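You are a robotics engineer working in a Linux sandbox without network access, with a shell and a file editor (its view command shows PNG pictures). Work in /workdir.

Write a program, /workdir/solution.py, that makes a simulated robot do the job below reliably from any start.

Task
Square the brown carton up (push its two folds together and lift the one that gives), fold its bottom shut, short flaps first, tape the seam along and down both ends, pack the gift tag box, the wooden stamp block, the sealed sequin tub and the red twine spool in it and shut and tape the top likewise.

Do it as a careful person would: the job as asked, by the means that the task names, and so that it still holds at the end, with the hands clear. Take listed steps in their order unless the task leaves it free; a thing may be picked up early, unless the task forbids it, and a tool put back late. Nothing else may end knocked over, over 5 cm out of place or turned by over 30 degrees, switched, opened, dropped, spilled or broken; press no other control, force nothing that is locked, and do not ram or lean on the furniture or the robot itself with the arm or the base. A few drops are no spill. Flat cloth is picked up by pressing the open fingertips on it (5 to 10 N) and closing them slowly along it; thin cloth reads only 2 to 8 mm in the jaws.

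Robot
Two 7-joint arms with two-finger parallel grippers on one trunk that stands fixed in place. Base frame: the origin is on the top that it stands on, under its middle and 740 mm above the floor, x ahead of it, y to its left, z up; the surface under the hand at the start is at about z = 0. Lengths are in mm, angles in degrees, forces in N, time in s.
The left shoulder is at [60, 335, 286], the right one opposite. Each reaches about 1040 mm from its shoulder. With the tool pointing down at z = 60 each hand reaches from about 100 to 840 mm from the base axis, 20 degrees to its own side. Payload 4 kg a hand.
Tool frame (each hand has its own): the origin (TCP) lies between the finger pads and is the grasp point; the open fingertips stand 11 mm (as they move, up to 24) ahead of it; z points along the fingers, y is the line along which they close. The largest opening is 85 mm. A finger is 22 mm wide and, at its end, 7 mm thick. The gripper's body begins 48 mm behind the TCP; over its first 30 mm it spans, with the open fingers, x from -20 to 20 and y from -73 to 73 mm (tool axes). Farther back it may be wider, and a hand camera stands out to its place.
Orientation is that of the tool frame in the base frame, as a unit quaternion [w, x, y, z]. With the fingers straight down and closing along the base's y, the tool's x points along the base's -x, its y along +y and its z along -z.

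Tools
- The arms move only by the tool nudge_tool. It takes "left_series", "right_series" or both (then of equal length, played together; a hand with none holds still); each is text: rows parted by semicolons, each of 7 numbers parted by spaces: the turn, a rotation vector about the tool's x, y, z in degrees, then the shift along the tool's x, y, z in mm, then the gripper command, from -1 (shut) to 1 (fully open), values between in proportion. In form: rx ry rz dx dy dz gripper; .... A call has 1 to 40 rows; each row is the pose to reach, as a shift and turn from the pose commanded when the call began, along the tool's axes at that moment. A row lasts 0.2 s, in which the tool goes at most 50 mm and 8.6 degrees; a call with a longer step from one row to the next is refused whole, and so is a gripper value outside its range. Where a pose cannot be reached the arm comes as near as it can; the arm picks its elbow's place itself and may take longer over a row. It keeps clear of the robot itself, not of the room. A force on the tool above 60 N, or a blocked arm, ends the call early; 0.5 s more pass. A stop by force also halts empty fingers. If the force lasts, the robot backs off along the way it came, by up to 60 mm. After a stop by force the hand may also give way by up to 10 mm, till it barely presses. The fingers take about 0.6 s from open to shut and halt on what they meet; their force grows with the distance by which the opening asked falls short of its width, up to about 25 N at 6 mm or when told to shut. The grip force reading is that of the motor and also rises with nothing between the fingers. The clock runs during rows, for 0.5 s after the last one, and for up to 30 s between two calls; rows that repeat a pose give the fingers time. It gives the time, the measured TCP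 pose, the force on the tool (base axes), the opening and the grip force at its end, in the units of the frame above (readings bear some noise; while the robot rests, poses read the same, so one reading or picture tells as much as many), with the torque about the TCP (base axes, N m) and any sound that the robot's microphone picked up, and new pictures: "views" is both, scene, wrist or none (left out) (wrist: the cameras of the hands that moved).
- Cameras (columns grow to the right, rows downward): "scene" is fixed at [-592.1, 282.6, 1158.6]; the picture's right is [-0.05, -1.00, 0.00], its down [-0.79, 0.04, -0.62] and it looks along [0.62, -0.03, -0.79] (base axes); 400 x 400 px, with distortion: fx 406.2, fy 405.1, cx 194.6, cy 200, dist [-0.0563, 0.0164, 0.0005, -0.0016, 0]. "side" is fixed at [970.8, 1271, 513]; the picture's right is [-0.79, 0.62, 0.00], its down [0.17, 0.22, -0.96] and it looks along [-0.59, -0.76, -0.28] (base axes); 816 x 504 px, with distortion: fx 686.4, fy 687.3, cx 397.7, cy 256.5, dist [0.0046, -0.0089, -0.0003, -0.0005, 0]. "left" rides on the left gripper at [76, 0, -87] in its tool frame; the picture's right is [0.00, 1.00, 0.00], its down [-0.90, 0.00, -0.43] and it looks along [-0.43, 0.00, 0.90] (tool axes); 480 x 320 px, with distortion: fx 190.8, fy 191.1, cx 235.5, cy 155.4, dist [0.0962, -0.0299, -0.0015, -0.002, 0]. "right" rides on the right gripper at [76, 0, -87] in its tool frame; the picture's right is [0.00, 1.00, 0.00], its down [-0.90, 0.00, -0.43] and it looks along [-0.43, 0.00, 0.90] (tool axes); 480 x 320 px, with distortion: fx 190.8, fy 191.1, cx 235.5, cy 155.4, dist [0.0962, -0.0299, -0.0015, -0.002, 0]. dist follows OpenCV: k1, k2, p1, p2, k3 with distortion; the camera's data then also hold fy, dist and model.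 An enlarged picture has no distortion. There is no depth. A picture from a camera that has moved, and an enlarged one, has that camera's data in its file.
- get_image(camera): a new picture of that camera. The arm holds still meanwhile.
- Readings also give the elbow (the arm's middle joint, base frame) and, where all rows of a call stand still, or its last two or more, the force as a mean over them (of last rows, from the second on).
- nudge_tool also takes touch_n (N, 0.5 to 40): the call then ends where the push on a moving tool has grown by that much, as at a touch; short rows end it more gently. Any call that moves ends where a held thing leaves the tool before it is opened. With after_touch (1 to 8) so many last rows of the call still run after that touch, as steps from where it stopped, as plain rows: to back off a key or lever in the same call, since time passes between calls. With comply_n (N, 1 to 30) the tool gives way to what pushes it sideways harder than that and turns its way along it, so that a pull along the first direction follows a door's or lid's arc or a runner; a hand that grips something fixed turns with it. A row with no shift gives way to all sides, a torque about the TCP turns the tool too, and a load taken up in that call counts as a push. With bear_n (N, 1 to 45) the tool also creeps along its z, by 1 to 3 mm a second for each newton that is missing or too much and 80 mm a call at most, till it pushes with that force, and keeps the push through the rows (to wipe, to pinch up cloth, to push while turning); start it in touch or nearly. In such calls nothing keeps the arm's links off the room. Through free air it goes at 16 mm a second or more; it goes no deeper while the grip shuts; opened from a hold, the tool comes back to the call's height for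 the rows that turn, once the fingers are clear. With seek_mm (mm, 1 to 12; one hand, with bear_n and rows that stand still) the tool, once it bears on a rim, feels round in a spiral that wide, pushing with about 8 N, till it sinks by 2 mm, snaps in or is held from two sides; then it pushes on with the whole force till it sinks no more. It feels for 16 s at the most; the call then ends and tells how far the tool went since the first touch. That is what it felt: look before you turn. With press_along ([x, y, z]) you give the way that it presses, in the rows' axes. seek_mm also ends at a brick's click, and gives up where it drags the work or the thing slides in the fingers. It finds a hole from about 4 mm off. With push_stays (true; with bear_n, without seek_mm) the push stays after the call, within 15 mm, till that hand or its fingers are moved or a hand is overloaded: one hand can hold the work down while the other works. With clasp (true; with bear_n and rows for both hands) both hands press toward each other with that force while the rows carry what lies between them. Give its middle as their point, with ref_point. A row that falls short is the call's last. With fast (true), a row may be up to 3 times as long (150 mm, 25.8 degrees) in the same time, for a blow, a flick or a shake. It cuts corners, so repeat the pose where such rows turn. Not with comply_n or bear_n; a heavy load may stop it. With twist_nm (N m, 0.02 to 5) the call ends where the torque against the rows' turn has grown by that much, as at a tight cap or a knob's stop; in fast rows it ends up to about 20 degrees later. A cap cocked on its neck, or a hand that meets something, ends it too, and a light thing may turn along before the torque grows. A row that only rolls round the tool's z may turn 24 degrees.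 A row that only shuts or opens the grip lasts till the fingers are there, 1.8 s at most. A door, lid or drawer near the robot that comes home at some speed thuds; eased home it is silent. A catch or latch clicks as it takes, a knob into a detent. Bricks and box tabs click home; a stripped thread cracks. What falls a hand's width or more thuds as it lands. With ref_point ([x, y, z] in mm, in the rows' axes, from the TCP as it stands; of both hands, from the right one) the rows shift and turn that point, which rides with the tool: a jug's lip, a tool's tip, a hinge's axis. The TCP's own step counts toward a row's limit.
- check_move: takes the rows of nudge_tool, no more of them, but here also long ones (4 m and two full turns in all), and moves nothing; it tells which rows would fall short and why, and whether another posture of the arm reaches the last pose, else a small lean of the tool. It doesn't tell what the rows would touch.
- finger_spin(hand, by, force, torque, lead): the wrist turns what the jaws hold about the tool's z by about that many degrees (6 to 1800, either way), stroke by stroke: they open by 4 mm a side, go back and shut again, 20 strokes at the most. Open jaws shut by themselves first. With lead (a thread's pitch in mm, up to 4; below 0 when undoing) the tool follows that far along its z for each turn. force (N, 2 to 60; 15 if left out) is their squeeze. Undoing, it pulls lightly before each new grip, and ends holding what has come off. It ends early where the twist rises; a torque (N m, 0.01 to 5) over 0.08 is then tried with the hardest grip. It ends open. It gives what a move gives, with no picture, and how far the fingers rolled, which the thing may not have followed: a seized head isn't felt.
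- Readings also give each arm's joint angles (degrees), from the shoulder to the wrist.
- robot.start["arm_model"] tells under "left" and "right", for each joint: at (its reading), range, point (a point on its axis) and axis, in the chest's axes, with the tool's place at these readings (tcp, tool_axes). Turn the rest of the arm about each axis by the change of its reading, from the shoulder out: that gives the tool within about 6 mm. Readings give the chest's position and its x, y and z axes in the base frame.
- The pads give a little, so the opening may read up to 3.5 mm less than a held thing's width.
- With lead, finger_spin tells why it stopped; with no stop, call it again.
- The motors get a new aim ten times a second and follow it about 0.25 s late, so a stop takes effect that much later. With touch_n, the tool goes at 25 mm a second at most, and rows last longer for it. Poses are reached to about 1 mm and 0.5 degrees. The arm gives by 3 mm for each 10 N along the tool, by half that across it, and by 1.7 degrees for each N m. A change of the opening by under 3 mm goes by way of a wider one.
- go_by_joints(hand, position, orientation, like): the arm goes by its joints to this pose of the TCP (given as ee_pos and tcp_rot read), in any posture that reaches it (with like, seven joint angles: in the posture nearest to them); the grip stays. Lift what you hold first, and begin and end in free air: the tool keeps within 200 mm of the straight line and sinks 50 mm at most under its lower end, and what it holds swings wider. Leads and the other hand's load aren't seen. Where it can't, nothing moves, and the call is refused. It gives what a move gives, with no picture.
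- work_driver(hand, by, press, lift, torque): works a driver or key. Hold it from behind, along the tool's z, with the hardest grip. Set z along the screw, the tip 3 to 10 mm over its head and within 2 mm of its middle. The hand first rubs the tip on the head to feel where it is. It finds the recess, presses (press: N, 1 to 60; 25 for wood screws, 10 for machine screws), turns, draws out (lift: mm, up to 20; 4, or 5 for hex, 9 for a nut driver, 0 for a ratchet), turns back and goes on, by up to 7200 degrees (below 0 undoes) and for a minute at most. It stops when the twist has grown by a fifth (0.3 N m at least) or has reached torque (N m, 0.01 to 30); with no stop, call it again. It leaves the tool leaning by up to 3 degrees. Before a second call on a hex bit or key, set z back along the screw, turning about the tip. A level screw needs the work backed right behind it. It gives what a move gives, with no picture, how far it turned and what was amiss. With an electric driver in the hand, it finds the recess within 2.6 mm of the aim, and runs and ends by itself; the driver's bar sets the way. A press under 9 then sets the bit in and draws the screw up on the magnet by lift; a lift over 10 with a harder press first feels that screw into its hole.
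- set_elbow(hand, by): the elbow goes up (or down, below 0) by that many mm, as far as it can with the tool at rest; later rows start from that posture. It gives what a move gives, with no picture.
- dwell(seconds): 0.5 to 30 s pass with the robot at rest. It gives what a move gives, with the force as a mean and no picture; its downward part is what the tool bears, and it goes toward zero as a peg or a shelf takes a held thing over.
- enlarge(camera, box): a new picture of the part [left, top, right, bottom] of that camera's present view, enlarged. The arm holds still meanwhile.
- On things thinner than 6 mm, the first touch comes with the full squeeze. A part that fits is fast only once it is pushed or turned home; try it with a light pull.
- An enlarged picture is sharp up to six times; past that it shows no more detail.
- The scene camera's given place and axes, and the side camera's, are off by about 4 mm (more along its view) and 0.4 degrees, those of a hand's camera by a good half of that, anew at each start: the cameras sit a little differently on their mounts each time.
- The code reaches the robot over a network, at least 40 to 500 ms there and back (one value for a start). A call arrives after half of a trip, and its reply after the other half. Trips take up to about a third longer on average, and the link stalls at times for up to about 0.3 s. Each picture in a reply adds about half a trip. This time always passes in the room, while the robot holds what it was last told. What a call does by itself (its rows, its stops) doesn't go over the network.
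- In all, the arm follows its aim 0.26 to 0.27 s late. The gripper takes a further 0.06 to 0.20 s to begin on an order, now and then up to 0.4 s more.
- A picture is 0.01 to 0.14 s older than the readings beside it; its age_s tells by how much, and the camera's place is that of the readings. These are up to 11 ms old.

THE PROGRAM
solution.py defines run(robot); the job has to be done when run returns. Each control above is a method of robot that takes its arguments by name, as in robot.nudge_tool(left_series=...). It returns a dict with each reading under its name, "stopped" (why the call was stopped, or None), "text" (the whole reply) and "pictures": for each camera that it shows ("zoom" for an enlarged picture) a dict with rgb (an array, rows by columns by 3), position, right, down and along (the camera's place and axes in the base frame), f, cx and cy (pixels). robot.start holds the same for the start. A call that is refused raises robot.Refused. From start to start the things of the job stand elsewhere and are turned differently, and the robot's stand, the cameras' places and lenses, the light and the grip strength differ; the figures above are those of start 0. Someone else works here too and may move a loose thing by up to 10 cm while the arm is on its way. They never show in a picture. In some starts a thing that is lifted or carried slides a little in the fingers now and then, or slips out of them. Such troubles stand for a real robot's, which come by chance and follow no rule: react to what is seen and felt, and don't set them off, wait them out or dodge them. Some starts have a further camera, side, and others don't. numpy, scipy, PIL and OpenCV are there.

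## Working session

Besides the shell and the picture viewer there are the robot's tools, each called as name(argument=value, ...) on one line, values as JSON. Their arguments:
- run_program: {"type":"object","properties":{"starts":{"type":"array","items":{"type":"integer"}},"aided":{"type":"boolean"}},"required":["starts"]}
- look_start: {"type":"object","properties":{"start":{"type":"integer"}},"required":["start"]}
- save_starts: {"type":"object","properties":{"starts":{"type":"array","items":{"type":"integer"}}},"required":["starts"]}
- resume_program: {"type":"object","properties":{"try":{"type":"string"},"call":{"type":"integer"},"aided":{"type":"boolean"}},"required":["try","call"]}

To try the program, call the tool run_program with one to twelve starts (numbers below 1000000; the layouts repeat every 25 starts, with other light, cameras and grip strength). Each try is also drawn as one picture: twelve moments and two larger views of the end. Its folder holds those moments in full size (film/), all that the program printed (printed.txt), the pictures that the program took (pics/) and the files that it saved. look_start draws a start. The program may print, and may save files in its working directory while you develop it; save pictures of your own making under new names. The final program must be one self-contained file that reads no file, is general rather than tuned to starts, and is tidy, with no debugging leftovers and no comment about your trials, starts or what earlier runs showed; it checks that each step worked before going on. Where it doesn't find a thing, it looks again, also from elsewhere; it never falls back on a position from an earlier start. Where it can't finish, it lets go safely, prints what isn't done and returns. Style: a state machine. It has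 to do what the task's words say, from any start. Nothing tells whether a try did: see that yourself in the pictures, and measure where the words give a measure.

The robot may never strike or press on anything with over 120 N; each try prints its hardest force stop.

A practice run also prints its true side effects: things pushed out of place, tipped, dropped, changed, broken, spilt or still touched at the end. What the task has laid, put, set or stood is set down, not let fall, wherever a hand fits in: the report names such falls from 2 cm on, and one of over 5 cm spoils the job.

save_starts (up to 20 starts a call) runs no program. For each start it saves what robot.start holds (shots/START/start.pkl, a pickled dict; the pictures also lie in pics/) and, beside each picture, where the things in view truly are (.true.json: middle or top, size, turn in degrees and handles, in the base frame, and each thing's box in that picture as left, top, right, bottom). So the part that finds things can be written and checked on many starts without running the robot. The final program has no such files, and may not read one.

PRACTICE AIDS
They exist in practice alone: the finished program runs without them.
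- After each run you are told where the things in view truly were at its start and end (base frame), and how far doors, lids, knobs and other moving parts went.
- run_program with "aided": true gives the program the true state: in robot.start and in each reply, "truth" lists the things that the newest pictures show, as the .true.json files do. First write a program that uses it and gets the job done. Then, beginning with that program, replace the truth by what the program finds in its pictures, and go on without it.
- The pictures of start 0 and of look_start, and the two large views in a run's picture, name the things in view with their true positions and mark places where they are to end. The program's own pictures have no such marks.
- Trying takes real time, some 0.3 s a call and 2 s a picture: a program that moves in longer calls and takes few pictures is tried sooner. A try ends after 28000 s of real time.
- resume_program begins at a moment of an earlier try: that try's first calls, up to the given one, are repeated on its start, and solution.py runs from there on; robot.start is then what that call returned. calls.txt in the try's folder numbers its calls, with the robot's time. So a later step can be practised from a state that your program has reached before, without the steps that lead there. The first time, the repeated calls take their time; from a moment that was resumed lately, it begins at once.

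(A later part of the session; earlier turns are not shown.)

```bash
cd /workdir; cat src/g_job.py
```

```text
# ---------------------------------------------------------------------------------------------- the job

class Job:
    """The state machine. Each state is a method that returns the name of the next one."""

    TRIES = 4

    def __init__(self, robot):
        self.rig = Rig(robot)
        self.left, self.right = self.rig.left, self.rig.right
        self.bench = self.leaflet = self.station = self.flat_place = None
        self.tray = self.tray_home = self.tray_parking = self.gun = self.gun_home = self.carton = None
        self.items = {}
        self.stance = 'flat'
        self.done = []

    def run(self, state='survey'):
        failures = {}
        while state:
            try:
                state = self.enter(state)
            except Trouble as trouble:
                failures[state] = failures.get(state, 0) + 1
                print(f'{state}: {trouble}')
                self.let_go()
                if failures[state] >= self.TRIES:
                    print('Given up. Done:', self.done)
                    return

    def enter(self, state):
        return getattr(self, state)()

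    # ------------------------------------------------------------------ looking

    def furnish(self):
        """Tells the planner where things were last seen."""
        scenery = self.rig.scenery = {}
        if self.bench:
            scenery['room'] = room_solids(self.bench)
        if self.leaflet:
            scenery['leaflet'] = leaflet_solids(self.leaflet)
        if self.carton and self.stance in STANCES:
            scenery['carton'] = carton_solids(self.carton, self.stance)
        if self.gun:
            scenery['gun'] = gun_solids(self.gun)
        for item in ITEMS:
            if item.name in self.items:
                scenery[item.name] = item_solids(item, self.items[item.name])

    def look(self, what, views, find):
        """Looks for a thing with the left hand's camera. Each of the views is a choice of poses; all are tried."""
        for poses in views:
            view, _ = self.rig.best(self.left, [[pose] for pose in poses], enough=30)
            self.rig.travel(self.left, view)
            found = find(self.rig.picture('left'))
            if found:
                return found
        raise Trouble(f'cannot find the {what}')

    def views_of(self, target, height, side=None):
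        """Views down on target: first from the side that the camera is on, then from others and from higher up."""
        side = bearing(self.left.pose[1][:, 0]) if side is None else side
        return [[view_from(target, height + lift, side + first + turn) for turn in (0, 45, -45, 90, -90, 135, -135, 180)]
                for first, lift in ((0, 0), (90, 80), (-90, 140))]

    def look_at_flat(self):
        self.carton = self.look('flat carton', self.views_of(self.carton.at(-60), 380),
                                lambda view: find_flat(view, self.carton))
        return self.carton

    def look_at_carton(self, shut=False):
        self.rest(self.right)
        middle, _, top = STANCES[self.stance]
        target = self.carton.at(z=middle + LID if shut else top)
        self.carton = self.look('carton', self.views_of(target, 290),
                                lambda view: find_carton(view, self.carton, self.stance, shut))
        self.furnish()
        return self.carton

    def look_at_tray(self):
        self.tray, self.items = self.look('tray', self.views_of(self.tray.centre, 380),
                                          lambda view: find_tray(view, self.tray))
        self.furnish()
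        return self.tray

    def look_at_gun(self):
        grip = (*gun_grip_pose(self.gun), 52)
        views = [[shifted(grip, UP * height - self.gun.x * back) for back in (30, 70, 110)] for height in (190, 270)]
        self.gun = self.look('tape gun', views, lambda view: find_gun(view, self.gun))
        self.furnish()
        return self.gun

    # ------------------------------------------------------------------ small moves

    def rest(self, hand):
        """Takes the hand out of the way, to its own side of the work, unless it is there."""
        side = 1 if hand is self.left else -1
        out = self.station.x * side
        position = self.station.at(side * 290, 0, 310)
        if (hand.pose[0] - position) @ out < -60 or hand.pose[0][2] < 200:
            orientations = [leaning(out, 15) @ rot(UP, spin) for spin in range(0, 360, 45)]
            orientations.sort(key=lambda orientation: norm(turn_between(hand.pose[1], orientation)))
            self.rig.travel(hand, self.rig.best(hand, [[(position, each)] for each in orientations], enough=35)[0])

    def rise(self, hand, by):
        self.rig.go(hand, shifted(hand.pose, UP * by))

    def feel_bench(self, hand, pose):
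        """Lowers the fingertips to the bench under the pose, and leaves them just over it."""
        self.rig.go(hand, shifted(pose, UP * 8))
        if not self.rig.go(hand, shifted(pose, UP * -14), touch_n=2):
            raise Trouble('the fingertips do not meet the bench')
        self.rig.go(hand, shifted(hand.measured, UP * 1.5))

    def press(self, hand, direction, force, stiffness):
        """Shifts the hand along direction till it pushes with about that force. Gives the shift."""
        total = 0.0
        for _ in range(6):
            missing = force + hand.force @ direction
            if abs(missing) < .2 * force:
                return total
            step = np.clip(missing / stiffness, -6, 6)
            pose = shifted(hand.pose, direction * step)
            self.rig.go(hand, pose, pose, pose, mm=3)
            total += step
        if -hand.force @ direction < .5 * force:
            raise Trouble(f'the {hand.name} hand meets nothing to press on')
        return total

    def let_go(self):
        for hand in (self.left, self.right):
            try:
                self.rise(hand, 60)
            except Trouble as trouble:
                print(trouble)

    # ------------------------------------------------------------------ states: getting ready

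    def survey(self):
        self.rise(self.left, 380 - self.left.pose[0][2])
        self.bench, self.leaflet, self.carton, self.tray, self.items, self.gun = self.look(
            'things on the bench', self.views_of(vec(230, 170, 0), 520, side=135), find_layout)
        self.furnish()
        self.tray_home = self.tray
        self.station, self.flat_place = choose_station(self.bench, self.leaflet, self.left.chain.base)
        self.tray_parking = choose_parking(self.tray, self.station, self.bench, self.leaflet, self.left.chain.base)
        return 'clear_tray'

    def clear_tray(self):
        if not self.tray.near(self.tray_parking, 12, 8):
            self.slide_tray(self.tray_parking)
            return 'clear_tray'
        return 'place_flat'

    def slide_tray(self, goal):
        """Pinches the tray's rim and slides the tray to goal."""
        rig, hand = self.rig, self.left
        tray = self.look_at_tray()
        if tray.near(goal, 12, 8):
            return
        way = unit(tray.local(goal.centre) + 1e-6)
        half_x, half_y = TRAY[0][1] - 2, TRAY[1][1] - 2
        rim = [(side * half_x, y, 90) for side in (1, -1) for y in np.linspace(-110, 110, 9)]
        rim += [(x, side * half_y, 0) for side in (1, -1) for x in np.linspace(-70, 70, 5)]
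        rim.sort(key=lambda point: abs(point[0] * way[1] - point[1] * way[0]) - .2 * (point[:2] @ way[:2]))
        solids = [solid for name in self.items for solid in rig.scenery[name]]
        fingers = hand_balls(24)
        choices = []
        for x, y, turn in rim:
            for flip in (0, 180):
                here, there = [fingertips_at(spot.at(x, y, TRAY_FLOOR + 1.5), leaning(heading(spot.yaw + turn + flip), 0))
                               for spot in (tray, goal)]
                centres = here[0] + fingers[:, :3] @ here[1].T
                if all((solid.distance(centres) - fingers[:, 3]).min() > 3 for solid in solids):
                    choices.append([(here[0] + UP * 110, here[1], 24), (*here[:2], 24), there, shifted(there, UP * 110)])
        (above, here, there, _), _ = rig.best(hand, choices[:12], ignoring=tuple(self.items))
        rig.travel(hand, [above, here, there], ignoring=tuple(self.items))
        rig.go(hand, shifted(here, UP * 15))
        rig.go(hand, here, mm=5)
        rig.grip(hand, SHUT)
        rig.go(hand, there, mm=12, deg=3)
        rig.grip(hand, 24)
        self.rise(hand, 110)
        self.tray = goal
        self.items = {name: Spot(goal.place(tray.local(spot.centre)), spot.yaw + goal.yaw - tray.yaw)
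                      for name, spot in self.items.items()}
        self.furnish()
        self.look_at_tray()

    def place_flat(self):
        """Slides the flat carton, under the right hand's open fingertips, to where there is room to open it."""
        rig, hand = self.rig, self.right
        flat, goal = self.look_at_flat(), self.flat_place
        if flat.near(goal, 10, 3):
            return 'square_up'
        self.rest(self.left)
        choices = []
        for x, turn in itertools.product((-60, -30, 0), (0, -45, -90, 45)):
            here, there = [fingertips_at(spot.at(x, 0, 8), leaning(heading(spot.yaw + turn), 0), OPEN) for spot in (flat, goal)]
            choices.append([shifted(here, UP * 130), here, there, shifted(there, UP * 130)])
        poses, _ = rig.best(hand, choices)
        _, here, there, _ = poses
        rig.travel(hand, poses)
        rig.go(hand, shifted(here, UP * 12))
        if not rig.go(hand, shifted(here, UP * -8), touch_n=6):
            raise Trouble('the fingertips do not meet the carton')
        rig.go(hand, *[hand.pose] * 4, bear_n=10)
        rig.go(hand, shifted(there, UP * (hand.pose[0][2] - there[0][2])), mm=15, deg=3, bear_n=10)
        self.rise(hand, 130)
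        self.carton = goal
        self.rest(hand)
        return 'place_flat'

    # ------------------------------------------------------------------ states: the carton

    def square_up(self):
        """Pushes the folds together, lifts the one that gives and folds the carton past square, as it springs back."""
        rig, left, right, flat = self.rig, self.left, self.right, self.carton
        route = [(0, 0), (40, 0), (58, 20), (90, 38), (FOLD_PAST, FOLD_PAST - 88)]
        outline_poses = [fold_poses(flat, *angles) for angles in route]
        for hand, side, poses in zip((left, right), (1, -1), zip(*outline_poses)):
            rig.travel(hand, [shifted(poses[0], flat.x * side * 14 + UP * 130), *poses], ignoring=('other arm',))
        start = outline_poses[0]
        for hand, side, pose in zip((left, right), (1, -1), start):
            self.feel_bench(hand, shifted(pose, flat.x * side * 14))
        rig.go(left, shifted(left.pose, flat.x * -14), mm=6)
        if not rig.go(right, shifted(right.pose, flat.x * 40), touch_n=6):
            raise Trouble('the fingertips do not meet the fold')
        low = right.pose
        rig.go(right, *[low] * 10, shifted(low, UP * 54), mm=3, bear_n=33, press_along=(flat.x @ low[1]).tolist())
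        flat = flat.moved(x=BITE)

        def follow(*corners):
            angles = np.concatenate([np.linspace(a, b, int(np.abs(np.subtract(b, a)).max() / 4) + 2)[1:]
                                     for a, b in zip(corners, corners[1:])])
            rig.move(dict(zip((left, right), zip(*[fold_poses(flat, *each, BITE) for each in angles]))))

        follow((22, 0), route[1])
        if -right.force @ flat.x > 24:
            raise Trouble('the fold did not give')
        follow(*route[1:])
        if -right.force @ flat.x < 5:
            raise Trouble('the carton has slipped from between the hands')
        rig.wait(6)
        follow(route[-1], (116, 36))
        lowering = [fold_poses(flat, 116, tipped)[0] for tipped in sweep(34, 1, 3)]
        rig.move({left: lowering, right: steps(right.pose, shifted(right.pose, flat.x * -50), len(lowering))})
        rig.go(left, shifted(left.pose, flat.x * 25 + UP * 15), shifted(left.pose, flat.x * 60 + UP * 180), mm=25)
        self.carton, self.stance = flat, 'tube'
        self.furnish()
        return 'roll'

    def roll(self):
        """Lifts the carton between the fingertips and turns it a quarter turn about its length by spinning both hands."""
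        rig, hands = self.rig, (self.left, self.right)
        carton, goal = self.look_at_carton('bottom' in self.done and self.stance == 'bottom up'), self.station
        after = {'tube': 'bottom up', 'bottom up': 'on its side', 'on its side': 'upright'}[self.stance]
        low, high, down = STANCES[self.stance][0], 168, STANCES[after][0]
        plans = []
        for index, hand in enumerate(hands):
            def plan(first, index=index):
                def poses(gap):
                    stops = [(carton, low + 110, first, 30), (carton, low, first, 18), (carton, low, first, gap),
                             (goal, high, first, gap)]
                    stops += [(goal, high, spin, gap) for spin in sweep(first, first + SPIN, 8)[1:]]
                    stops += [(goal, down + 15, first + SPIN, gap), (goal, down - 3, first + SPIN, gap),
                              (goal, down - 3, first + SPIN, 20), (goal, down + 110, first + SPIN, 40)]
                    return [clasp_poses(*stop)[index] for stop in stops]
                return poses

            windows = [plan(first) for first in (-40, -25, -55, -70)]
            poses, number = rig.best(hand, [window(0) for window in windows], ignoring=('carton', 'other arm'))
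            rig.travel(hand, poses, ignoring=('carton', 'other arm'))
            plans.append(windows[number])

        def play(first, last, gap, **options):
            rig.move({hand: plan(gap)[first:last] for hand, plan in zip(hands, plans)}, **options)

        def squeeze():
            return (self.left.force - self.right.force) @ carton.x / 2

        play(1, 2, 0)
        gap = -1.0
        for _ in range(5):
            play(2, 3, gap, mm=5)
            if squeeze() > 6.5:
                break
            gap -= min(3.0, (8 - squeeze()) / 2)
        else:
            raise Trouble('the hands find no hold on the carton')
        print('gap', gap, squeeze())
        play(3, -4, gap, mm=15)
        print('squeeze', squeeze())
        play(-4, -3, gap, mm=15)
        play(-3, -1, gap, mm=5)
        play(-1, None, gap)
        self.carton, self.stance = goal, after
        self.furnish()
        return {'bottom up': 'fold_short', 'on its side': 'roll', 'upright': 'pack'}[after]

    def fold_short(self):
        """Folds both short flaps in at once, so that the carton stays where it is."""
        rig, hands = self.rig, (self.left, self.right)
        carton, middle = self.look_at_carton(), STANCES[self.stance][0]
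        paths = {}
        for hand, side in zip(hands, (1, -1)):
            choices = [short_flap_poses(carton, middle, side, spin, SHORT_FLAP_PAST[self.stance]) for spin in (0, 45, -45, 90, -90)]
            choices = [[shifted(poses[0], UP * 70), *poses] for poses in choices]
            paths[hand], _ = rig.best(hand, choices, ignoring=('carton', 'other arm'))
            rig.travel(hand, paths[hand], ignoring=('carton', 'other arm'))
        rig.move(paths, mm=20)
        if min(hand.force[2] for hand in hands) < 1.2:
            raise Trouble('a short flap is not under the fingers')
        snap('short')
        rig.wait(7)
        rig.move({hand: [shifted(hand.pose, UP * 50 + carton.x * side * 15), shifted(hand.pose, UP * 120 + carton.x * side * 90)]
                  for hand, side in zip(hands, (1, -1))}, mm=20)
        return 'fold_long'

    def fold_long(self):
        """The left hand holds the short flaps down till the right has folded a long flap over them; then the other."""
        rig, left, right = self.rig, self.left, self.right
        carton, middle = self.look_at_carton(), STANCES[self.stance][0]
        above, astride = astride_pose(carton, middle, 105), astride_pose(carton, middle, -10)
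        rig.travel(left, [above, astride], ignoring=('carton',))
        rig.go(left, astride_pose(carton, middle, 45))
        rig.go(left, astride, mm=10)
        snap('astride')

        choices = []
        for x, lean, camera in itertools.product((-55, -75), (-115, -150), (-90, 90)):
            orientation = leaning(heading(carton.yaw + lean), 16, camera=heading(carton.yaw + camera))
            edge = edge_poses(carton, middle, x, orientation)
            choices.append([shifted(edge[0], UP * 40), *edge, *long_flap_poses(carton, middle, -1, x, orientation, 55, 68)])
        poses, _ = rig.best(right, choices, ignoring=('carton',), enough=12)
        rig.travel(right, poses, ignoring=('carton', 'other arm'))
        edge, over = poses[1:-4], poses[-4:]
        rig.go(right, shifted(edge[0], UP * 10))
        if not rig.go(right, shifted(edge[0], UP * -10), touch_n=3):
            raise Trouble('the fingertips miss the edge of the back flap')
        sink = right.pose[0][2] - edge[0][0][2] + -self.press(right, -UP, 12, 2.5)
        print('sink', sink)
        for a, b in ((0, 4), (4, 8), (8, 20)):
            rig.go(right, *[shifted(pose, UP * sink) for pose in edge[a:b]], mm=4)
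            snap('back')
        rig.go(right, *over, mm=6)
        snap('back')
        self.rise(left, 115)
        x = carton.local(right.pose[0] + right.pose[1][:, 2] * tip_reach(SHUT))[0]
        rig.go(right, *long_flap_poses(carton, middle, -1, x, right.pose[1], 70, 92))
        self.press(right, -UP, 12, 2)
        snap('back')

        front = long_flap_poses(carton, middle, 1, -5, leaning(carton.x, 25), -26, 92)
        rig.travel(left, [shifted(front[0], UP * 55), *front], ignoring=('carton', 'other arm'))
        rig.go(left, *front, mm=20)
        self.press(left, -UP, 8, 2)
        snap('front')
        rig.wait(5)
        rig.move({hand: [shifted(hand.pose, UP * 30 + carton.y * side * 25),
                         shifted(hand.pose, UP * 100 + (carton.x * 50 + carton.y * 25) * side)]
                  for hand, side in ((left, 1), (right, -1))}, mm=20)
        return 'hold_seam'

    def hold_seam(self):
        """The right hand presses both long flaps down."""
        rig, hand = self.rig, self.right
        carton, lid = self.look_at_carton(shut=True), STANCES[self.stance][0] + LID
        self.rest(self.left)
        poses = [seam_pose(carton, lid + 100, OPEN), seam_pose(carton, lid, 30), aside_pose(carton, lid + 25),
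                 aside_pose(carton, lid)]
        rig.travel(hand, poses, ignoring=('carton', 'other arm'))
        rig.go(hand, seam_pose(carton, lid + 55, OPEN))
        rig.go(hand, *[seam_pose(carton, lid + height, opening)
                       for height, opening in zip(np.linspace(50, -4, 12), np.linspace(OPEN, 34, 12))])
        self.press(hand, -UP, 14, 1.2)
        return 'take_gun'

    def take_gun(self):
        rig, hand = self.rig, self.left
        gun = self.look_at_gun()
        self.gun_home = self.gun_home or gun
        grip = gun_grip_pose(gun)
        rig.travel(hand, [(grip[0] + UP * 110, grip[1], 52), grip, shifted(grip, UP * 160)], ignoring=('gun',))
        rig.go(hand, shifted(grip, UP * 25))
        rig.go(hand, grip, touch_n=8)
        rig.grip(hand, SHUT)
        if abs(hand.width - HANDLE) > 5:
            rig.grip(hand, 52)
            raise Trouble('the handle is not in the fingers')
        hand.load, hand.weight, self.gun = GUN_IN_HAND, GUN_WEIGHT, None
        self.furnish()
        rig.go(hand, shifted(grip, UP * 160), mm=15)
        return 'tape'

    def tape(self):
        """Runs the gun up one end wall, along the seam and down the other end wall, and cuts the tape."""
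        rig, left, right, carton = self.rig, self.left, self.right, self.carton
        lid = STANCES[self.stance][0] + LID
        wall, top = HALF_LENGTH + ROLLER_RADIUS, lid + ROLLER_RADIUS

        def roller(*points, **options):
            return rig.go(left, *[roller_pose(carton, *point) for point in points], **options)

        rig.travel(left, stroke_poses(carton, lid), ignoring=('carton', 'other arm'))
        rig.heard.clear()
        roller((-wall - 14, lid - 50, -30))
        if not roller((-wall + 16, lid - 50, -30), touch_n=3):
            raise Trouble('the roller does not meet the carton')
        near = (left.pose[0] - roller_pose(carton, 0, lid - 50, -30)[0]) @ carton.x
        touch = near
        near += self.press(left, carton.x, 8.5, 1.0)
        print('wall', touch, near)
        top -= 2.5
        roller((near, lid - 5, -30), (near, top, -26), (-100, top, -20), (-70, top, -10), mm=5, deg=2)
        top -= self.press(left, -UP, 10, 3.5)
        print('top', top - lid, rig.heard)

        rig.go(right, (right.pose[0] + UP * 30, right.pose[1], SHUT), aside_pose(carton, lid + 25))
        rig.go(right, aside_pose(carton, lid - 6), mm=8)
        self.press(right, -UP, 17, 1.0)

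        far = touch + 2 * wall - 10
        roller((0, top, 0), (50, top, 10), (far - 14, top, 40), mm=8, deg=3)
        roller((far + 2, top, 45), (far + 2, lid, 48), (far, lid - 10, 48), mm=4, deg=3)
        far -= self.press(left, -carton.x, 9, .9)
        print('far', far, rig.heard)
        roller((far, lid - 65, 48), mm=5)
        roller((far + 4, lid - 65, 28), deg=3)
        print(rig.heard)
        roller((far + 45, lid - 45, 35), (far + 70, lid + 50, 35), mm=20)
        print(rig.heard)
        self.rise(right, 90)
        self.done.append('bottom' if self.stance == 'bottom up' else 'top')
        return 'put_gun_back'

    def put_gun_back(self):
        rig, hand, home = self.rig, self.left, self.gun_home
        self.rest(self.right)
        grip = gun_grip_pose(home)
        rig.travel(hand, [shifted(grip, UP * 160), grip], shape=hand_balls(HANDLE))
        rig.go(hand, shifted(grip, UP * 20), mm=25)
        rig.go(hand, shifted(grip, UP * -6), touch_n=5)
        hand.load, hand.weight, self.gun = None, 0.0, home
        rig.grip(hand, 52)
        rig.go(hand, shifted(grip, UP * 110))
        self.furnish()
        return 'make_way' if 'top' in self.done else 'roll'

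    # ------------------------------------------------------------------ states: packing and tidying

    def pack(self):
        rig, hand = self.rig, self.left
        item = next((item for item in ITEMS if item.name not in self.done), None)
        if item is None:
            return 'fold_short'
        carton = self.look_at_carton()
        spot = self.items[item.name]
        spot = self.items[item.name] = self.look(item.name, self.views_of(spot.at(z=item.size[2]), 260),
                                                 lambda view: find_item(view, item, spot))
        self.furnish()
        opening = item.size[1] + 22
        place = leaning(carton.x * np.sign(item.lean), abs(item.lean))
        rest = FLOOR + item.support + item.hold
        above = OPEN_END + LID + item.hold + 30
        inside = [(carton.at(item.place * .6, 0, above), place), (carton.at(item.place * .6, 0, 80 + item.hold), place),
                  (carton.at(item.place, 0, min(rest + 25, 72 + item.hold) if item.place > -50 and item.round else rest + 20), place),
                  (carton.at(item.place, 0, rest), place)]
        period = 30 if item.round else 90 if item.size[0] == item.size[1] else 180
        sides = sorted(spot.yaw + np.arange(0, 360, period), key=lambda side: abs(wrap(side - bearing(place[:, 0]))))
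        others = [solid for name in self.items if name != item.name for solid in rig.scenery[name]]
        fingers, choices = hand_balls(opening), []
        for side in sides:
            pick = spot.at(z=TRAY_FLOOR + item.hold), leaning(heading(side), abs(item.lean)), opening
            centres = pick[0] + fingers[:, :3] @ pick[1].T
            gap = min([(solid.distance(centres) - fingers[:, 3]).min() for solid in others + rig.scenery['carton']])
            choices.append((min(gap, 5), [shifted(pick, UP * 110), pick, shifted(pick, UP * (above - pick[0][2])), *inside]))
        choices.sort(key=lambda choice: -choice[0])
        ignoring = ('carton', *self.items)
        poses, _ = rig.best(hand, [poses for _, poses in choices], ignoring=ignoring)
        rig.travel(hand, poses, ignoring=ignoring)
        rig.go(hand, shifted(poses[1], UP * 25))
        rig.go(hand, poses[1], mm=10)
        rig.grip(hand, SHUT)
        print('width', hand.width)
        if abs(hand.width - item.size[1]) > 6:
            rig.grip(hand, opening)
            raise Trouble(f'the {item.name} is not in the fingers')
        hand.load = vec([0, 0, 0, 30])
        del self.items[item.name]
        self.furnish()
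        rig.go(hand, poses[2][:2], inside[0], mm=30)
        rig.go(hand, *inside[1:3], mm=15)
        touched = rig.go(hand, shifted(inside[3], UP * -8), touch_n=4)
        print('set', touched, hand.measured[0][2] - rest)
        hand.load = None
        rig.grip(hand, item.size[1] + 12)
        rig.go(hand, shifted(hand.pose, UP * 45), *inside[1::-1], mm=25)
        self.done.append(item.name)
        return 'pack'

    def make_way(self):
        """Pushes the finished carton along the bench, off the tray's own place."""
        rig, hand = self.rig, self.left
        if self.tray.near(self.tray_home, 15, 8):
            return 'finish'
        carton = self.look_at_carton(shut=True)
        rim = carton.local(self.tray_home.place(outline(*TRAY)))
        rim = rim[np.abs(rim[:, 1]) < HALF_WIDTH + 25]
        overlap = HALF_LENGTH + 25 - rim[:, 0].min() if len(rim) else 0
        if overlap > 12:
            orientation = leaning(carton.x, 30)
            here, there = [fingertips_at(carton.at(HALF_LENGTH + x, 0, 40), orientation, 75, carton.x) for x in (15, -overlap)]
            poses = [shifted(here, UP * 170 + carton.x * 15), here, there, shifted(there, UP * 170 + carton.x * 30)]
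            rig.travel(hand, poses, ignoring=('carton',))
            rig.go(hand, here)
            rig.go(hand, there, mm=10)
            rig.go(hand, shifted(there, carton.x * 15), poses[3])
            self.carton = carton.moved(x=-overlap)
            self.furnish()
            return 'make_way'
        return 'return_tray'

    def return_tray(self):
        if not self.tray.near(self.tray_home, 15, 8):
            self.slide_tray(self.tray_home)
            return 'return_tray'
        return 'finish'

    def finish(self):
        self.rest(self.left)
        self.rest(self.right)
        print('The carton is packed, shut and taped.')


def run(robot):
    Job(robot).run()
```

```bash
cd /workdir; cat dev/overlay.py dev/build.py dev/log.sh dev/dry.py dev/mock.py; sed -n 100,127p dev/lib0.py; cat dev/geo.py dev/layouts.py
```

```text
# ================================================================ development overlay
import pickle, os
from PIL import Image
np.set_printoptions(precision=1, suppress=True, linewidth=170)
DEV = dict(n=0, truth={}, shots=0, job=None, t=0, fresh={})
import builtins
def print(*a, loud=False, **k):
    if _mock() or loud or (a and isinstance(a[0], str) and not a[0].startswith(('#', '==', ' ')) and ': ' in a[0]): builtins.print(*a)
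    if not _mock():
        with open('log.txt', 'a') as f: builtins.print(*a, file=f)
def uv(p): return vec((p[0]+p[1])/2**.5,(p[0]-p[1])/2**.5,p[2])
def _note(r):
    if r.get('truth'): DEV['fresh']={t['name']:t for t in r['truth']}; DEV['truth'].update(DEV['fresh'])
_call = Rig.call
def call(self, control, **k):
    DEV['n'] += 1
    r = _call(self, control, **k); _note(r); DEV['t'] = r.get('t', DEV['t'])
    if control in ('nudge_tool', 'go_by_joints', 'dwell') and VERBOSE:
        extra = ' | '.join(l for l in r['text'].split('\n') if l and not l.startswith(('t:', 'left_', 'right_', 'chest', 'pictures', 'left joints', 'right joints', 'hardest', 'stops so')))
        extra = extra.replace('the force on the tool changed by as much as was asked', 'touch').split('; the commanded')[0] + (' heard' + extra.split('heard')[1] if 'heard' in extra and '; the commanded' in extra else '')
        for h in (self.left, self.right):
            if h.name + '_series' in k or k.get('hand') == h.name or control == 'dwell':
                print('#%d t%.0f %s %s' % (DEV['n'], DEV['t'], control[0], h.name[0]), uv(h.measured[0]), 'F', uv(h.force), 'w%.0f' % h.width, np.round(h.q).astype(int), extra[:200]); extra = ''
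    return r
Rig.call = call
def _code(v):
    if isinstance(v, Spot): return ('spot', v.centre.tolist(), v.yaw)
    if isinstance(v, dict): return {k: _code(x) for k, x in v.items()}
    return v
def _decode(v):
    if isinstance(v, tuple) and v and isinstance(v[0], str) and v[0] == 'spot': return Spot(v[1], v[2])
    if isinstance(v, dict): return {k: _decode(x) for k, x in v.items()}
    return v
def brief():
    out = []
    for n, t in sorted(DEV['fresh'].items()):
        if 'now' in t:
            if abs(t['now']) > 1.5 and 'back wall' not in n and 'right wall' not in n: out.append('%s=%g' % (n.replace('brown carton ', '').replace(' flap', '').replace('bottom', 'B').replace('top', 'T'), t['now']))
        elif n == 'brown carton': out.append('carton %s yaw %d tilt %d' % (np.round(uv(t['centre'])).astype(int).tolist(), t['yaw'], t['tilt']))
    print('    truth:', ', '.join(out))
def snap(name, P=None, size=520, cam=None):
    job = DEV['job']; rig = job.rig
    if _mock(): return
    cams = DEV['cams']; cam = cam if cam in cams else 'side' if 'side' in cams else 'scene'; c = cams[cam]
    P = job.station.at(z=130) if P is None else P
    d = P - c['position']; z = d @ c['along']; u = vec(c['cx'] + c['f'] * (d @ c['right']) / z, c['cy'] + c['f'] * (d @ c['down']) / z)
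    H, W = {'scene': (400, 400), 'side': (504, 816)}[cam]; r = min(size / 2 * c['f'] / z, H / 2); a = W / H
    u = np.clip(u, [r * a, r], [W - r * a, H - r])
    p = rig.picture(cam, [u[0] - r * a, u[1] - r, u[0] + r * a, u[1] + r])
    Image.fromarray(p['rgb']).save('s%03d_%s.png' % (DEV['n'], name)); brief()
_enter = Job.enter
def enter(self, state):
    DEV['job'] = self
    memory = dict(state=state, n=DEV['n'], truth=DEV['truth'], job={k: _code(v) for k, v in vars(self).items() if k not in ('rig', 'left', 'right')},
                  hands={h.name: (h.pose, h.opening, h.load, h.weight) for h in (self.left, self.right)})
    if not _mock(): pickle.dump(memory, open('mem%03d_%s.pkl' % (DEV['n'], state), 'wb'))
    print('== %s at call %d, t %.0f' % (state, DEV['n'], DEV['t']))
    DEV['entered'] = DEV.get('entered', []) + [state]
    if STOP and DEV['entered'].count(STOP[0]) >= STOP[1]:
        if self.station: snap('end')
        return None
    return _enter(self, state)
Job.enter = enter
def _keep(kind, view, **k):
    if _mock(): return
    pickle.dump(dict(kind=kind, view=view, truth=DEV['fresh'], all=DEV['truth'], args=_code(k)), open('v%03d_%s.pkl' % (DEV['n'], kind), 'wb'))
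    if kind in ('carton', 'flat'): brief()
def _spot(name, turn=0):
    t = DEV['truth'][name]; return Spot(t['centre'], t['yaw'] + turn)
def _mock(): return DEV.get('mock', False)
def _items(): return {i.name: _spot(i.name) for i in ITEMS if i.name in DEV['truth'] and i.name not in DEV['job'].done}
def _gun():
    t = next((t for n, t in DEV['truth'].items() if 'gun' in n or 'dispenser' in n), None)
    return Spot(t['handles'][0], t['yaw']) if t else Spot((-213, -23), -45)
def true_layout(view):
    bench = Spot((-58, 460), 90) if DEV['truth']['order tray']['centre'][1] < 300 else Spot((608 / 2 ** .5, 1108 / 2 ** .5), 45)
    return bench, _spot('carton leaflet', 180), _spot('brown carton', 180), _spot('order tray'), _items(), _gun()
def true_flat(view, guess): return guess if _mock() else _spot('brown carton', 180)
def true_tray(view, guess): return (guess, DEV['job'].items) if _mock() else (_spot('order tray'), _items())
def true_item(view, item, guess): return guess if _mock() else _spot(item.name)
def true_gun(view, guess): return guess if _mock() else _gun()
def true_carton(view, guess, stance, shut):
    if _mock(): return guess
    t = DEV['truth']['brown carton']; s = Spot(t['centre'], guess.yaw + wrap(t['yaw'] - guess.yaw, 180))
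    shear = 75 * cos(DEV['truth'].get('brown carton left wall', {}).get('now', 90))
    return s.moved(-shear, {'bottom up': -77, 'upright': 77}.get(stance, 0))
def _stub(kind, names):
    real, true = globals().get('find_' + kind), globals()['true_' + kind]
    def find(view, *a):
        _keep(kind, view, **{n: (x.name if isinstance(x, Item) else x) for n, x in zip(names, a)})
        if real is None or TRUTH or _mock(): return true(view, *a)
        return real(view, *a)
    globals()['find_' + kind] = find
for _k, _n in (('layout', ()), ('flat', ('guess',)), ('tray', ('guess',)), ('item', ('item', 'guess')), ('gun', ('guess',)), ('carton', ('guess', 'stance', 'shut'))): _stub(_k, _n)
def run(robot):
    DEV['mock'] = type(robot).__name__ == 'Mock'
    if RESUME:
        start, memory = pickle.loads(bytes.fromhex(RESUME)); robot.start.setdefault('arm_model', start['arm_model'])
        DEV['cams'] = start['pictures']
    else:
        DEV['cams'] = robot.start['pictures']
        if not _mock(): pickle.dump(dict(arm_model=robot.start['arm_model'], pictures={k: {a: b for a, b in c.items() if a != 'rgb'} for k, c in robot.start['pictures'].items()}), open('start.pkl', 'wb'))
    _note(robot.start); job = Job(robot); state = 'survey'
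    if RESUME:
        vars(job).update(_decode(memory['job'])); DEV['n'] = memory['n']; DEV['truth'] = memory['truth']; state = {'fold_shut': 'fold_short'}.get(memory['state'], memory['state'])
        for h in (job.left, job.right): h.pose, h.opening, h.load, h.weight = memory['hands'][h.name]; h.read(robot.start)
        job.furnish()
    Job.TRIES = TRIES
    job.run(state)
    print('== over at call %d, t %.0f' % (DEV['n'], DEV['t']), DEV['entered'][-1], loud=True)
#!/usr/bin/env python3
"""build.py [final] [truth] [quiet] [tries=N] [stop=state[:n]] [from=RUN:CALL] [extra=file]"""
import sys, glob, pickle, os, py_compile
os.chdir('/workdir'); A = dict((a.split('=') + [True])[:2] for a in sys.argv[1:])
text = ''.join(open(f).read() for f in sorted(glob.glob('src/[a-z]_*.py')))
if 'final' not in A:
    resume = ''
    if 'from' in A:
        run, call = A['from'].split(':'); d = glob.glob('runs/%s*' % run)[0]; m = sorted(glob.glob('%s/mem%03d_*.pkl' % (d, int(call))), key=os.path.getmtime)[-1]
        n = d.split('start')[1]; st = [f for f in sorted(glob.glob('runs/*_start%s/start.pkl' % n))][-1]
        resume = pickle.dumps((pickle.load(open(st, 'rb')), pickle.load(open(m, 'rb')))).hex(); print(m)
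    stop = (A['stop'].split(':') + [1])[:2] if 'stop' in A else None
    if stop: stop[1] = int(stop[1])
    text += '\nTRUTH, VERBOSE, TRIES, STOP = %r, %r, %d, %r\nRESUME = %r\n' % ('truth' in A, 'quiet' not in A, int(A.get('tries', 4)), stop, resume) + open('dev/overlay.py').read()
    if 'extra' in A: text += open(A['extra']).read()
open('solution.py', 'w').write(text); py_compile.compile('solution.py', doraise=True)
#!/bin/bash
# log.sh [dir] [n]: the last n lines of a log, without the elbow moves
d=${1:-$(ls -d /workdir/runs/* | tail -1)}; [ -d "$d" ] || d=/workdir/runs/$d
grep -v '^#[0-9]* t[0-9]* g ' $d/log.txt | sed 's/  */ /g; s/\[ /[/g; s/ \]/]/g; s/stopped in row/row/; s/ (\(left\|right\) hand)//' | tail -n ${2:-60} | cut -c1-150
exec(open('/workdir/dev/off.py').read())
TRUTH,VERBOSE,TRIES,STOP,RESUME=True,'-v' in sys.argv,1,None,''
exec(compile(open('/workdir/dev/overlay.py').read(),'overlay','exec'))
import io, contextlib
_move=Rig.move
def move(self,paths,mm=45,deg=8,**o):
    job=DEV['job']
    if 'touch_n' in o:
        h,(p,)=next(iter(paths.items())); share={'tape':.5,'square_up':.35}.get(DEV['entered'][-1],.7)
        _move(self,{h:[(h.pose[0]+(p[0]-h.pose[0])*share,p[1])]},mm,deg); return True
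    if 'press_along' in o:
        h=job.right; _move(self,{h:[shifted(h.pose,UP*54+job.carton.x*15)]}); return False
    r=_move(self,paths,mm,deg)
    if DEV['entered'][-1]=='roll': job.left.force=job.carton.x*8; job.right.force=-job.carton.x*8
    if DEV['entered'][-1] in('fold_short','fold_long'): job.left.force=job.right.force=UP*4
    if DEV['entered'][-1]=='square_up': job.right.force=-job.carton.x*8
    return r
Rig.move=move
Job.press=lambda *a: 0.
_grip=Rig.grip
def grip(self,h,o):
    _grip(self,h,o); s=DEV['entered'][-1]
    if o==0 and s=='take_gun': h.width=21
    if o==0 and s=='pack': h.width=next(i for i in ITEMS if i.name not in DEV['job'].done).size[1]
Rig.grip=grip
_trace=Rig.trace; _rate=Rig.rate; LOG=[]
_travel=Rig.travel
def travel(self,h,poses,**k):
    t=self.robot.t; c=self.robot.calls; r=self.rate(h,poses,**k); room=r[0][1] if r else -99
    w=why(self,h,poses,k.get('ignoring',())) if room<12 else ''
    try: _travel(self,h,poses,**k)
    finally:
        if w or self.robot.t-t>14 or '-a' in sys.argv: LOG.append('   %s %s room %.0f t %.0f calls %d %s'%(DEV['entered'][-1],h.name,room,self.robot.t-t,self.robot.calls-c,w))
Rig.travel=travel
Job.let_go=lambda s:None
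for i in [int(a) for a in sys.argv[1:] if a.isdigit()]:
    DEV.update(n=0,truth={},entered=[]); LOG.clear(); t=time.time(); out=io.StringIO()
    with contextlib.redirect_stdout(sys.stdout if VERBOSE else out): run(Mock(i))
    L=out.getvalue().split('\n'); j=DEV['job']
    print(i,'cpu %.0f'%(time.time()-t),'flat',uv(j.flat_place.centre)[:2],j.flat_place.yaw,'tray shift %.0f'%norm(j.tray_parking.centre-j.tray_home.centre),[l for l in L if ': ' in l and 'truth' not in l or 'over' in l or 'short' in l]); print('\n'.join(LOG),flush=True)
import sys, json, glob, pickle, time
sys.path.insert(0,'/workdir')
import numpy as np
class Mock:
    """kinematic stand-in for offline planning checks"""
    class Refused(Exception): pass
    def __init__(s, i, S):
        s.S=S; s.start=pickle.load(open(f'/workdir/shots/{i}/start.pkl','rb'))
        T={}
        for f in glob.glob(f'/workdir/shots/{i}/pics/*.true.json'):
            for t in json.load(open(f))['things']: T[t['name']]=t
        s.start['truth']=list(T.values()); s.ch={n:S.Chain(s.start,n) for n in('left','right')}
        s.q={n:np.array(s.start[n+'_joint angles'],float) for n in s.ch}; s.w={n:85. for n in s.ch}; s.t=0
    def reply(s,**k):
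        r=dict(t=s.t,stopped=None,text='',pictures={},**k)
        for n in s.ch:
            p,R,P,A=s.ch[n].fk(s.q[n])
            r.update({n+'_ee_pos':p[0].tolist(),n+'_tcp_rot':s.S.R_to_quat(R[0]),n+'_contact_force':[0,0,0],n+'_ft_torque':[0,0,0],n+'_width':s.w[n],n+'_finger_force':0,n+'_joint angles':s.q[n].tolist(),n+'_elbow':P[0,3].tolist()})
        return r
    def nudge_tool(s,**k):
        for n in s.ch:
            if n+'_series' in k:
                p0,R0=[x[0] for x in s.ch[n].fk(s.q[n])[:2]]
                rows=k[n+'_series'].split(';')
                for row in rows:
                    v=np.array(row.split(),float)
                    q,ok=s.ch[n].ik(p0+R0@v[3:6],R0@s.S.Rot.from_rotvec(np.radians(v[:3])).as_matrix(),s.q[n]); s.q[n]=q[0]; s.w[n]=(v[6]+1)*42.5
        s.t+=.2*len(rows)+.7
        return s.reply()
    def go_by_joints(s,hand,position,orientation,like=None):
        s.q[hand]=s.ch[hand].ik(np.array(position),s.S.quat_to_R(orientation),np.array(like))[0][0]; s.t+=2
        return s.reply()
    def dwell(s,seconds): return s.reply()
    def get_image(s,camera):
        r=s.reply(); r['pictures']={camera:s.start['pictures'][camera]}; return r
    def enlarge(s,camera,box):
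        r=s.reply(); r['pictures']={'zoom':s.start['pictures'][camera]}; return r
if __name__=='__main__':
    import os, solution as S
    os.chdir('/tmp'); t=time.time(); S.run(Mock(int(sys.argv[1]),S)); print('cpu',time.time()-t)
    def zoom_at(s, cam, P, size, name=None):
        c = s.cams.get(cam) if cam in ('scene', 'side') else None
        if c is None: c = s.pic(cam)
        u = project(c, P); d = np.dot(P - c['position'], c['along']); r = size / 2 * c['f'] / d
        H, W = {'scene': (400, 400), 'side': (504, 816)}.get(cam, (320, 480)); a = W / H
        r = min(r, H / 2); u = np.clip(u, [r * a, r], [W - r * a, H - r])
        return s.pic(cam, name, [u[0] - r * a, u[1] - r, u[0] + r * a, u[1] + r])

def project(c, P):
    d = np.asarray(P, float) - c['position']
    z = d @ c['along']; x = d @ c['right'] / z; y = d @ c['down'] / z
    if c.get('dist') is not None:
        k1, k2, p1, p2, k3 = c['dist']; r2 = x * x + y * y; f = 1 + k1 * r2 + k2 * r2 ** 2 + k3 * r2 ** 3
        x, y = x * f + 2 * p1 * x * y + p2 * (r2 + 2 * x * x), y * f + p1 * (r2 + 2 * y * y) + 2 * p2 * x * y
    return np.stack([c['cx'] + c['f'] * x, c['cy'] + c.get('fy', c['f']) * y], -1)
def ray(c, uv):
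    uv = np.asarray(uv, float); K = np.array([[c['f'], 0, c['cx']], [0, c.get('fy', c['f']), c['cy']], [0, 0, 1]])
    n = cv2.undistortPoints(uv.reshape(-1, 1, 2), K, c.get('dist')).reshape(uv.shape)
    return n[..., :1] * c['right'] + n[..., 1:] * c['down'] + c['along']
def on_level(c, uv, z):
    d = ray(c, uv); return c['position'] + d * ((z - c['position'][2]) / d[..., 2:])
def cam_pose(target, dist, az, tilt=0):
    """tool pose whose camera looks at target; az: heading of the picture's up"""
    al = unit(-UP * math.cos(math.radians(tilt)) + heading(az) * math.sin(math.radians(tilt)))
    C = frame(al, x=heading(az))           # x = picture's up
    R = C @ rot([0, 1, 0], 25.5)
    return np.asarray(target, float) - al * dist - R @ V(76, 0, -87), R

exec(open('/workdir/dev/lib.py').read())
import pickle, glob, os
def tri(obs):
    A=np.zeros((3,3));b=np.zeros(3)
    for c,u in obs:
        d=unit(ray(c,u)); M=np.eye(3)-np.outer(d,d); A+=M;b+=M@c['position']
    return np.linalg.solve(A,b)
def uv(p): return V((p[0]+p[1])/2**.5,(p[0]-p[1])/2**.5,p[2])
def xy(u,v,z=0): return V((u+v)/2**.5,(u-v)/2**.5,z)
def start(i): return pickle.load(open(f'/workdir/shots/{i}/start.pkl','rb'))
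def load(f): return pickle.load(open(f,'rb'))
def topview(c,x0,x1,y0,y1,z=0,res=2.):
    xs=np.arange(x1,x0,-res); ys=np.arange(y1,y0,-res)
    X,Y=np.meshgrid(xs,ys,indexing='ij'); P=np.stack([X,Y,np.full_like(X,z)],-1)
    U=project(c,P).astype(np.float32)
    d=P-c['position']; zz=d@c['along']; bad=(zz<1)|(np.hypot(d@c['right'],d@c['down'])>1.6*zz)
    U[bad]=-10
    return cv2.remap(c['rgb'],U[...,0],U[...,1],cv2.INTER_LINEAR)
exec(open('/workdir/dev/geo.py').read())
def things(i):
    T={}
    for f in glob.glob(f'/workdir/shots/{i}/pics/*.true.json'):
        for t in json.load(open(f))['things']: T[t['name']]=t
    return T
def rect(c,yaw,x0,x1,y0,y1):
    a,b=heading(yaw)[:2],heading(yaw+90)[:2]; c=np.array(c[:2])
    return np.array([c+a*x+b*y for x,y in((x0,y0),(x1,y0),(x1,y1),(x0,y1))])
def outline(P,step=8):
    return np.concatenate([np.linspace(a,b,int(np.linalg.norm(b-a)/step)+1) for a,b in zip(P,np.roll(P,-1,0))])
def circle(c,r): return np.array(c[:2])+r*np.array([heading(a)[:2] for a in range(0,360,10)])
def obstacles(i):
    T=things(i); O={'mast':circle((0,0),48),'bracket':rect((0,0),0,-105,75,-25,25),'lb':circle((60,335),48),'rb':circle((60,-335),48)}
    t=T['carton leaflet']; O['leaf']=rect(t['centre'],t['yaw'],-210,210,-96,96)
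    t=T['order tray']; O['tray']=rect(t['centre'],t['yaw'],-100,100,-140,140)
    return T,O
```

```bash
cd /workdir; python3 dev/build.py truth tries=1 stop=pack from=054_start13:172 && ls runs | tail -5; ls runs/054_start13
```

```text
runs/054_start13/mem172_take_gun.pkl
050_start13
051_start13
052_start13
053_start13
054_start13
calls.txt
film
film.png
log.txt
mem104_fold_short.pkl
mem116_fold_long.pkl
mem160_hold_seam.pkl
mem172_take_gun.pkl
pics
printed.txt
s114_short.png
s127_astride.png
s139_back.png
s141_back.png
s143_back.png
s145_back.png
s151_back.png
s158_front.png
s173_end.png
solution.py
v109_carton.pkl
v122_carton.pkl
v166_carton.pkl
```

resume_program(try="054_start13", call=172, aided=true)

```text
start 13: the program ran to its end; ended at 395 s after 12 calls; force stops 0; side effects: order tray was pushed out of place; tape gun is still touched; picture: runs/055_start13/film.png
truly, at the start (base frame, mm): brown carton middle [113.0, 198.0, 2.0], turned -135.0 degrees; gift tag box middle [307.0, 579.0, 20.0], turned 48.0 degrees; brown carton inside top [82.0, 230.0, 79.0], turned -135.0 degrees; wooden stamp block middle [396.0, 427.0, 16.0], turned 41.0 degrees; sealed sequin tub middle [458.0, 497.0, 29.0], turned 45.0 degrees; red twine spool middle [375.0, 526.0, 34.0], turned -135.0 degrees; carton leaflet middle [325.0, -14.0, 133.0], turned -135.0 degrees; order tray middle [371.0, 515.0, 5.0], turned 45.0 degrees
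truly, at the end (base frame, mm): brown carton middle [278.0, 321.0, 127.0], turned -137.0 degrees; gift tag box middle [350.0, 621.0, 20.0], turned 48.0 degrees; brown carton inside top [330.0, 265.0, 171.0], turned -137.0 degrees; wooden stamp block middle [438.0, 469.0, 16.0], turned 41.0 degrees; sealed sequin tub middle [500.0, 538.0, 29.0], turned 45.0 degrees; red twine spool middle [417.0, 568.0, 34.0], turned -135.0 degrees; brown carton left bottom flap middle [381.0, 314.0, 174.0], turned to 88.8 degrees (shut 90.0, open 0.0); brown carton back bottom flap middle [357.0, 226.0, 200.0], turned to 53.2 degrees (shut 90.0, open 0.0); teal tape gun middle [76.0, 79.0, 277.0], turned 33.0 degrees; brown carton front bottom flap middle [299.0, 298.0, 200.0], turned to 53.2 degrees (shut 90.0, open 0.0); brown carton left wall middle [410.0, 338.0, 127.0], turned to 87.5 degrees (shut 90.0, open 0.0); brown carton right bottom flap middle [275.0, 211.0, 174.0], turned to 88.8 degrees (shut 90.0, open 0.0); brown carton back wall middle [378.0, 204.0, 127.0], turned to 92.5 degrees (shut 90.0, open 0.0); brown carton right wall middle [246.0, 186.0, 127.0], turned to 87.5 degrees (shut 90.0, open 0.0); brown carton left top flap middle [410.0, 338.0, 42.0], turned to 0.0 degrees (shut 90.0, open 0.0); brown carton back top flap middle [377.0, 204.0, 38.0], turned to 0.7 degrees (shut 90.0, open 0.0)
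truly, parts that move: brown carton left bottom flap turns from 90 (shut) to 0 (open) degrees: 0 at the start, 0 to 134.4 on the way, 88.8 at the end; brown carton right bottom flap turns from 90 (shut) to 0 (open) degrees: 0.1 at the start, 0.1 to 135.1 on the way, 88.8 at the end; brown carton right wall turns from 90 (shut) to 0 (open) degrees: 93.4 at the start, 87.4 to 93.4 on the way, 87.5 at the end; brown carton left wall turns from 90 (shut) to 0 (open) degrees: 93.4 at the start, 87.4 to 93.4 on the way, 87.5 at the end; brown carton front bottom flap turns from 90 (shut) to 0 (open) degrees: 0.1 at the start, 0.1 to 90.3 on the way, 53.2 at the end; brown carton back bottom flap turns from 90 (shut) to 0 (open) degrees: 0 at the start, -0.3 to 90.3 on the way, 53.2 at the end; brown carton right top flap turns from 90 (shut) to 0 (open) degrees: -0 at the start, -0 to -0 on the way, -0 at the end; brown carton left top flap turns from 90 (shut) to 0 (open) degrees: 0 at the start, 0 to 0 on the way, 0 at the end
tape: a pose is out of reach
== over at call 184, t 395 tape
```

```bash
cd /workdir; cat runs/055_start13/log.txt | cut -c1-260
```

```text
== take_gun at call 172, t 0
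#173 t367 n l [487.8 233.1 471.3] F [0.4 1.  0.8] w52 [-17  20 -64  65  31  92 -60] 
#174 t370 g l [488.9 233.8 472.2] F [-0.3 -0.6 -0.5] w52 [ -3  14 -37  65  18  88 -51] 
#175 t376 n l [-166.2 -136.1  221.7] F [ 0.3 -1.  -0.2] w52 [ 13 -88 -66  95 -48  80 -46] 
#177 t378 n l [-167.6 -105.5  141.7] F [ 0.4 -0.8 -0.2] w52 [ 11 -95 -71 100 -56  74 -47] 
#178 t380 n l [-167.3 -103.9   54.3] F [ 0.5  0.6 -0.9] w52 [  13 -103  -78  101  -63   70  -52] 
#179 t381 n l [-166.3 -104.7   31.8] F [ 0.3 -0.7 -0.5] w52 [  13 -105  -80  101  -65   70  -53] 
#180 t383 n l [-166.2 -104.3   31.8] F [-0.5 -0.1 -0.3] w22 [  13 -105  -80  101  -65   70  -52] 
#181 t386 n l [-166.9 -103.9  191.5] F [-0.1  0.2  0.4] w22 [ 11 -90 -68  99 -52  76 -44] 
== tape at call 181, t 386
#182 t392 n l [ 83.9  -7.6 337.5] F [0.3 0.7 0.2] w22 [ -11  -85  -27  120  -42   88 -122] left hand out of reach, approached as far as the arm can: row 24 (row 24: the arm would meet the other arm; short by 21.0 mm and 7.0 degrees)
tape: a pose is out of reach
#183 t393 n l [ 83.9  -7.1 337.7] F [0.5 0.5 0.5] w22 [ -11  -85  -27  120  -42   88 -122] left hand out of reach, approached as far as the arm can: row 1 (row 1: the arm would meet the other arm; short by 30.0 mm and 0.0 degrees)
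a pose is out of reach
#184 t395 n r [472.7  55.8 254.4] F [ 0.6  0.2 -0.2] w34 [ -91  -56 -101   70  101  -76   58] 
Given up. Done: []
== over at call 184, t 395 tape
```

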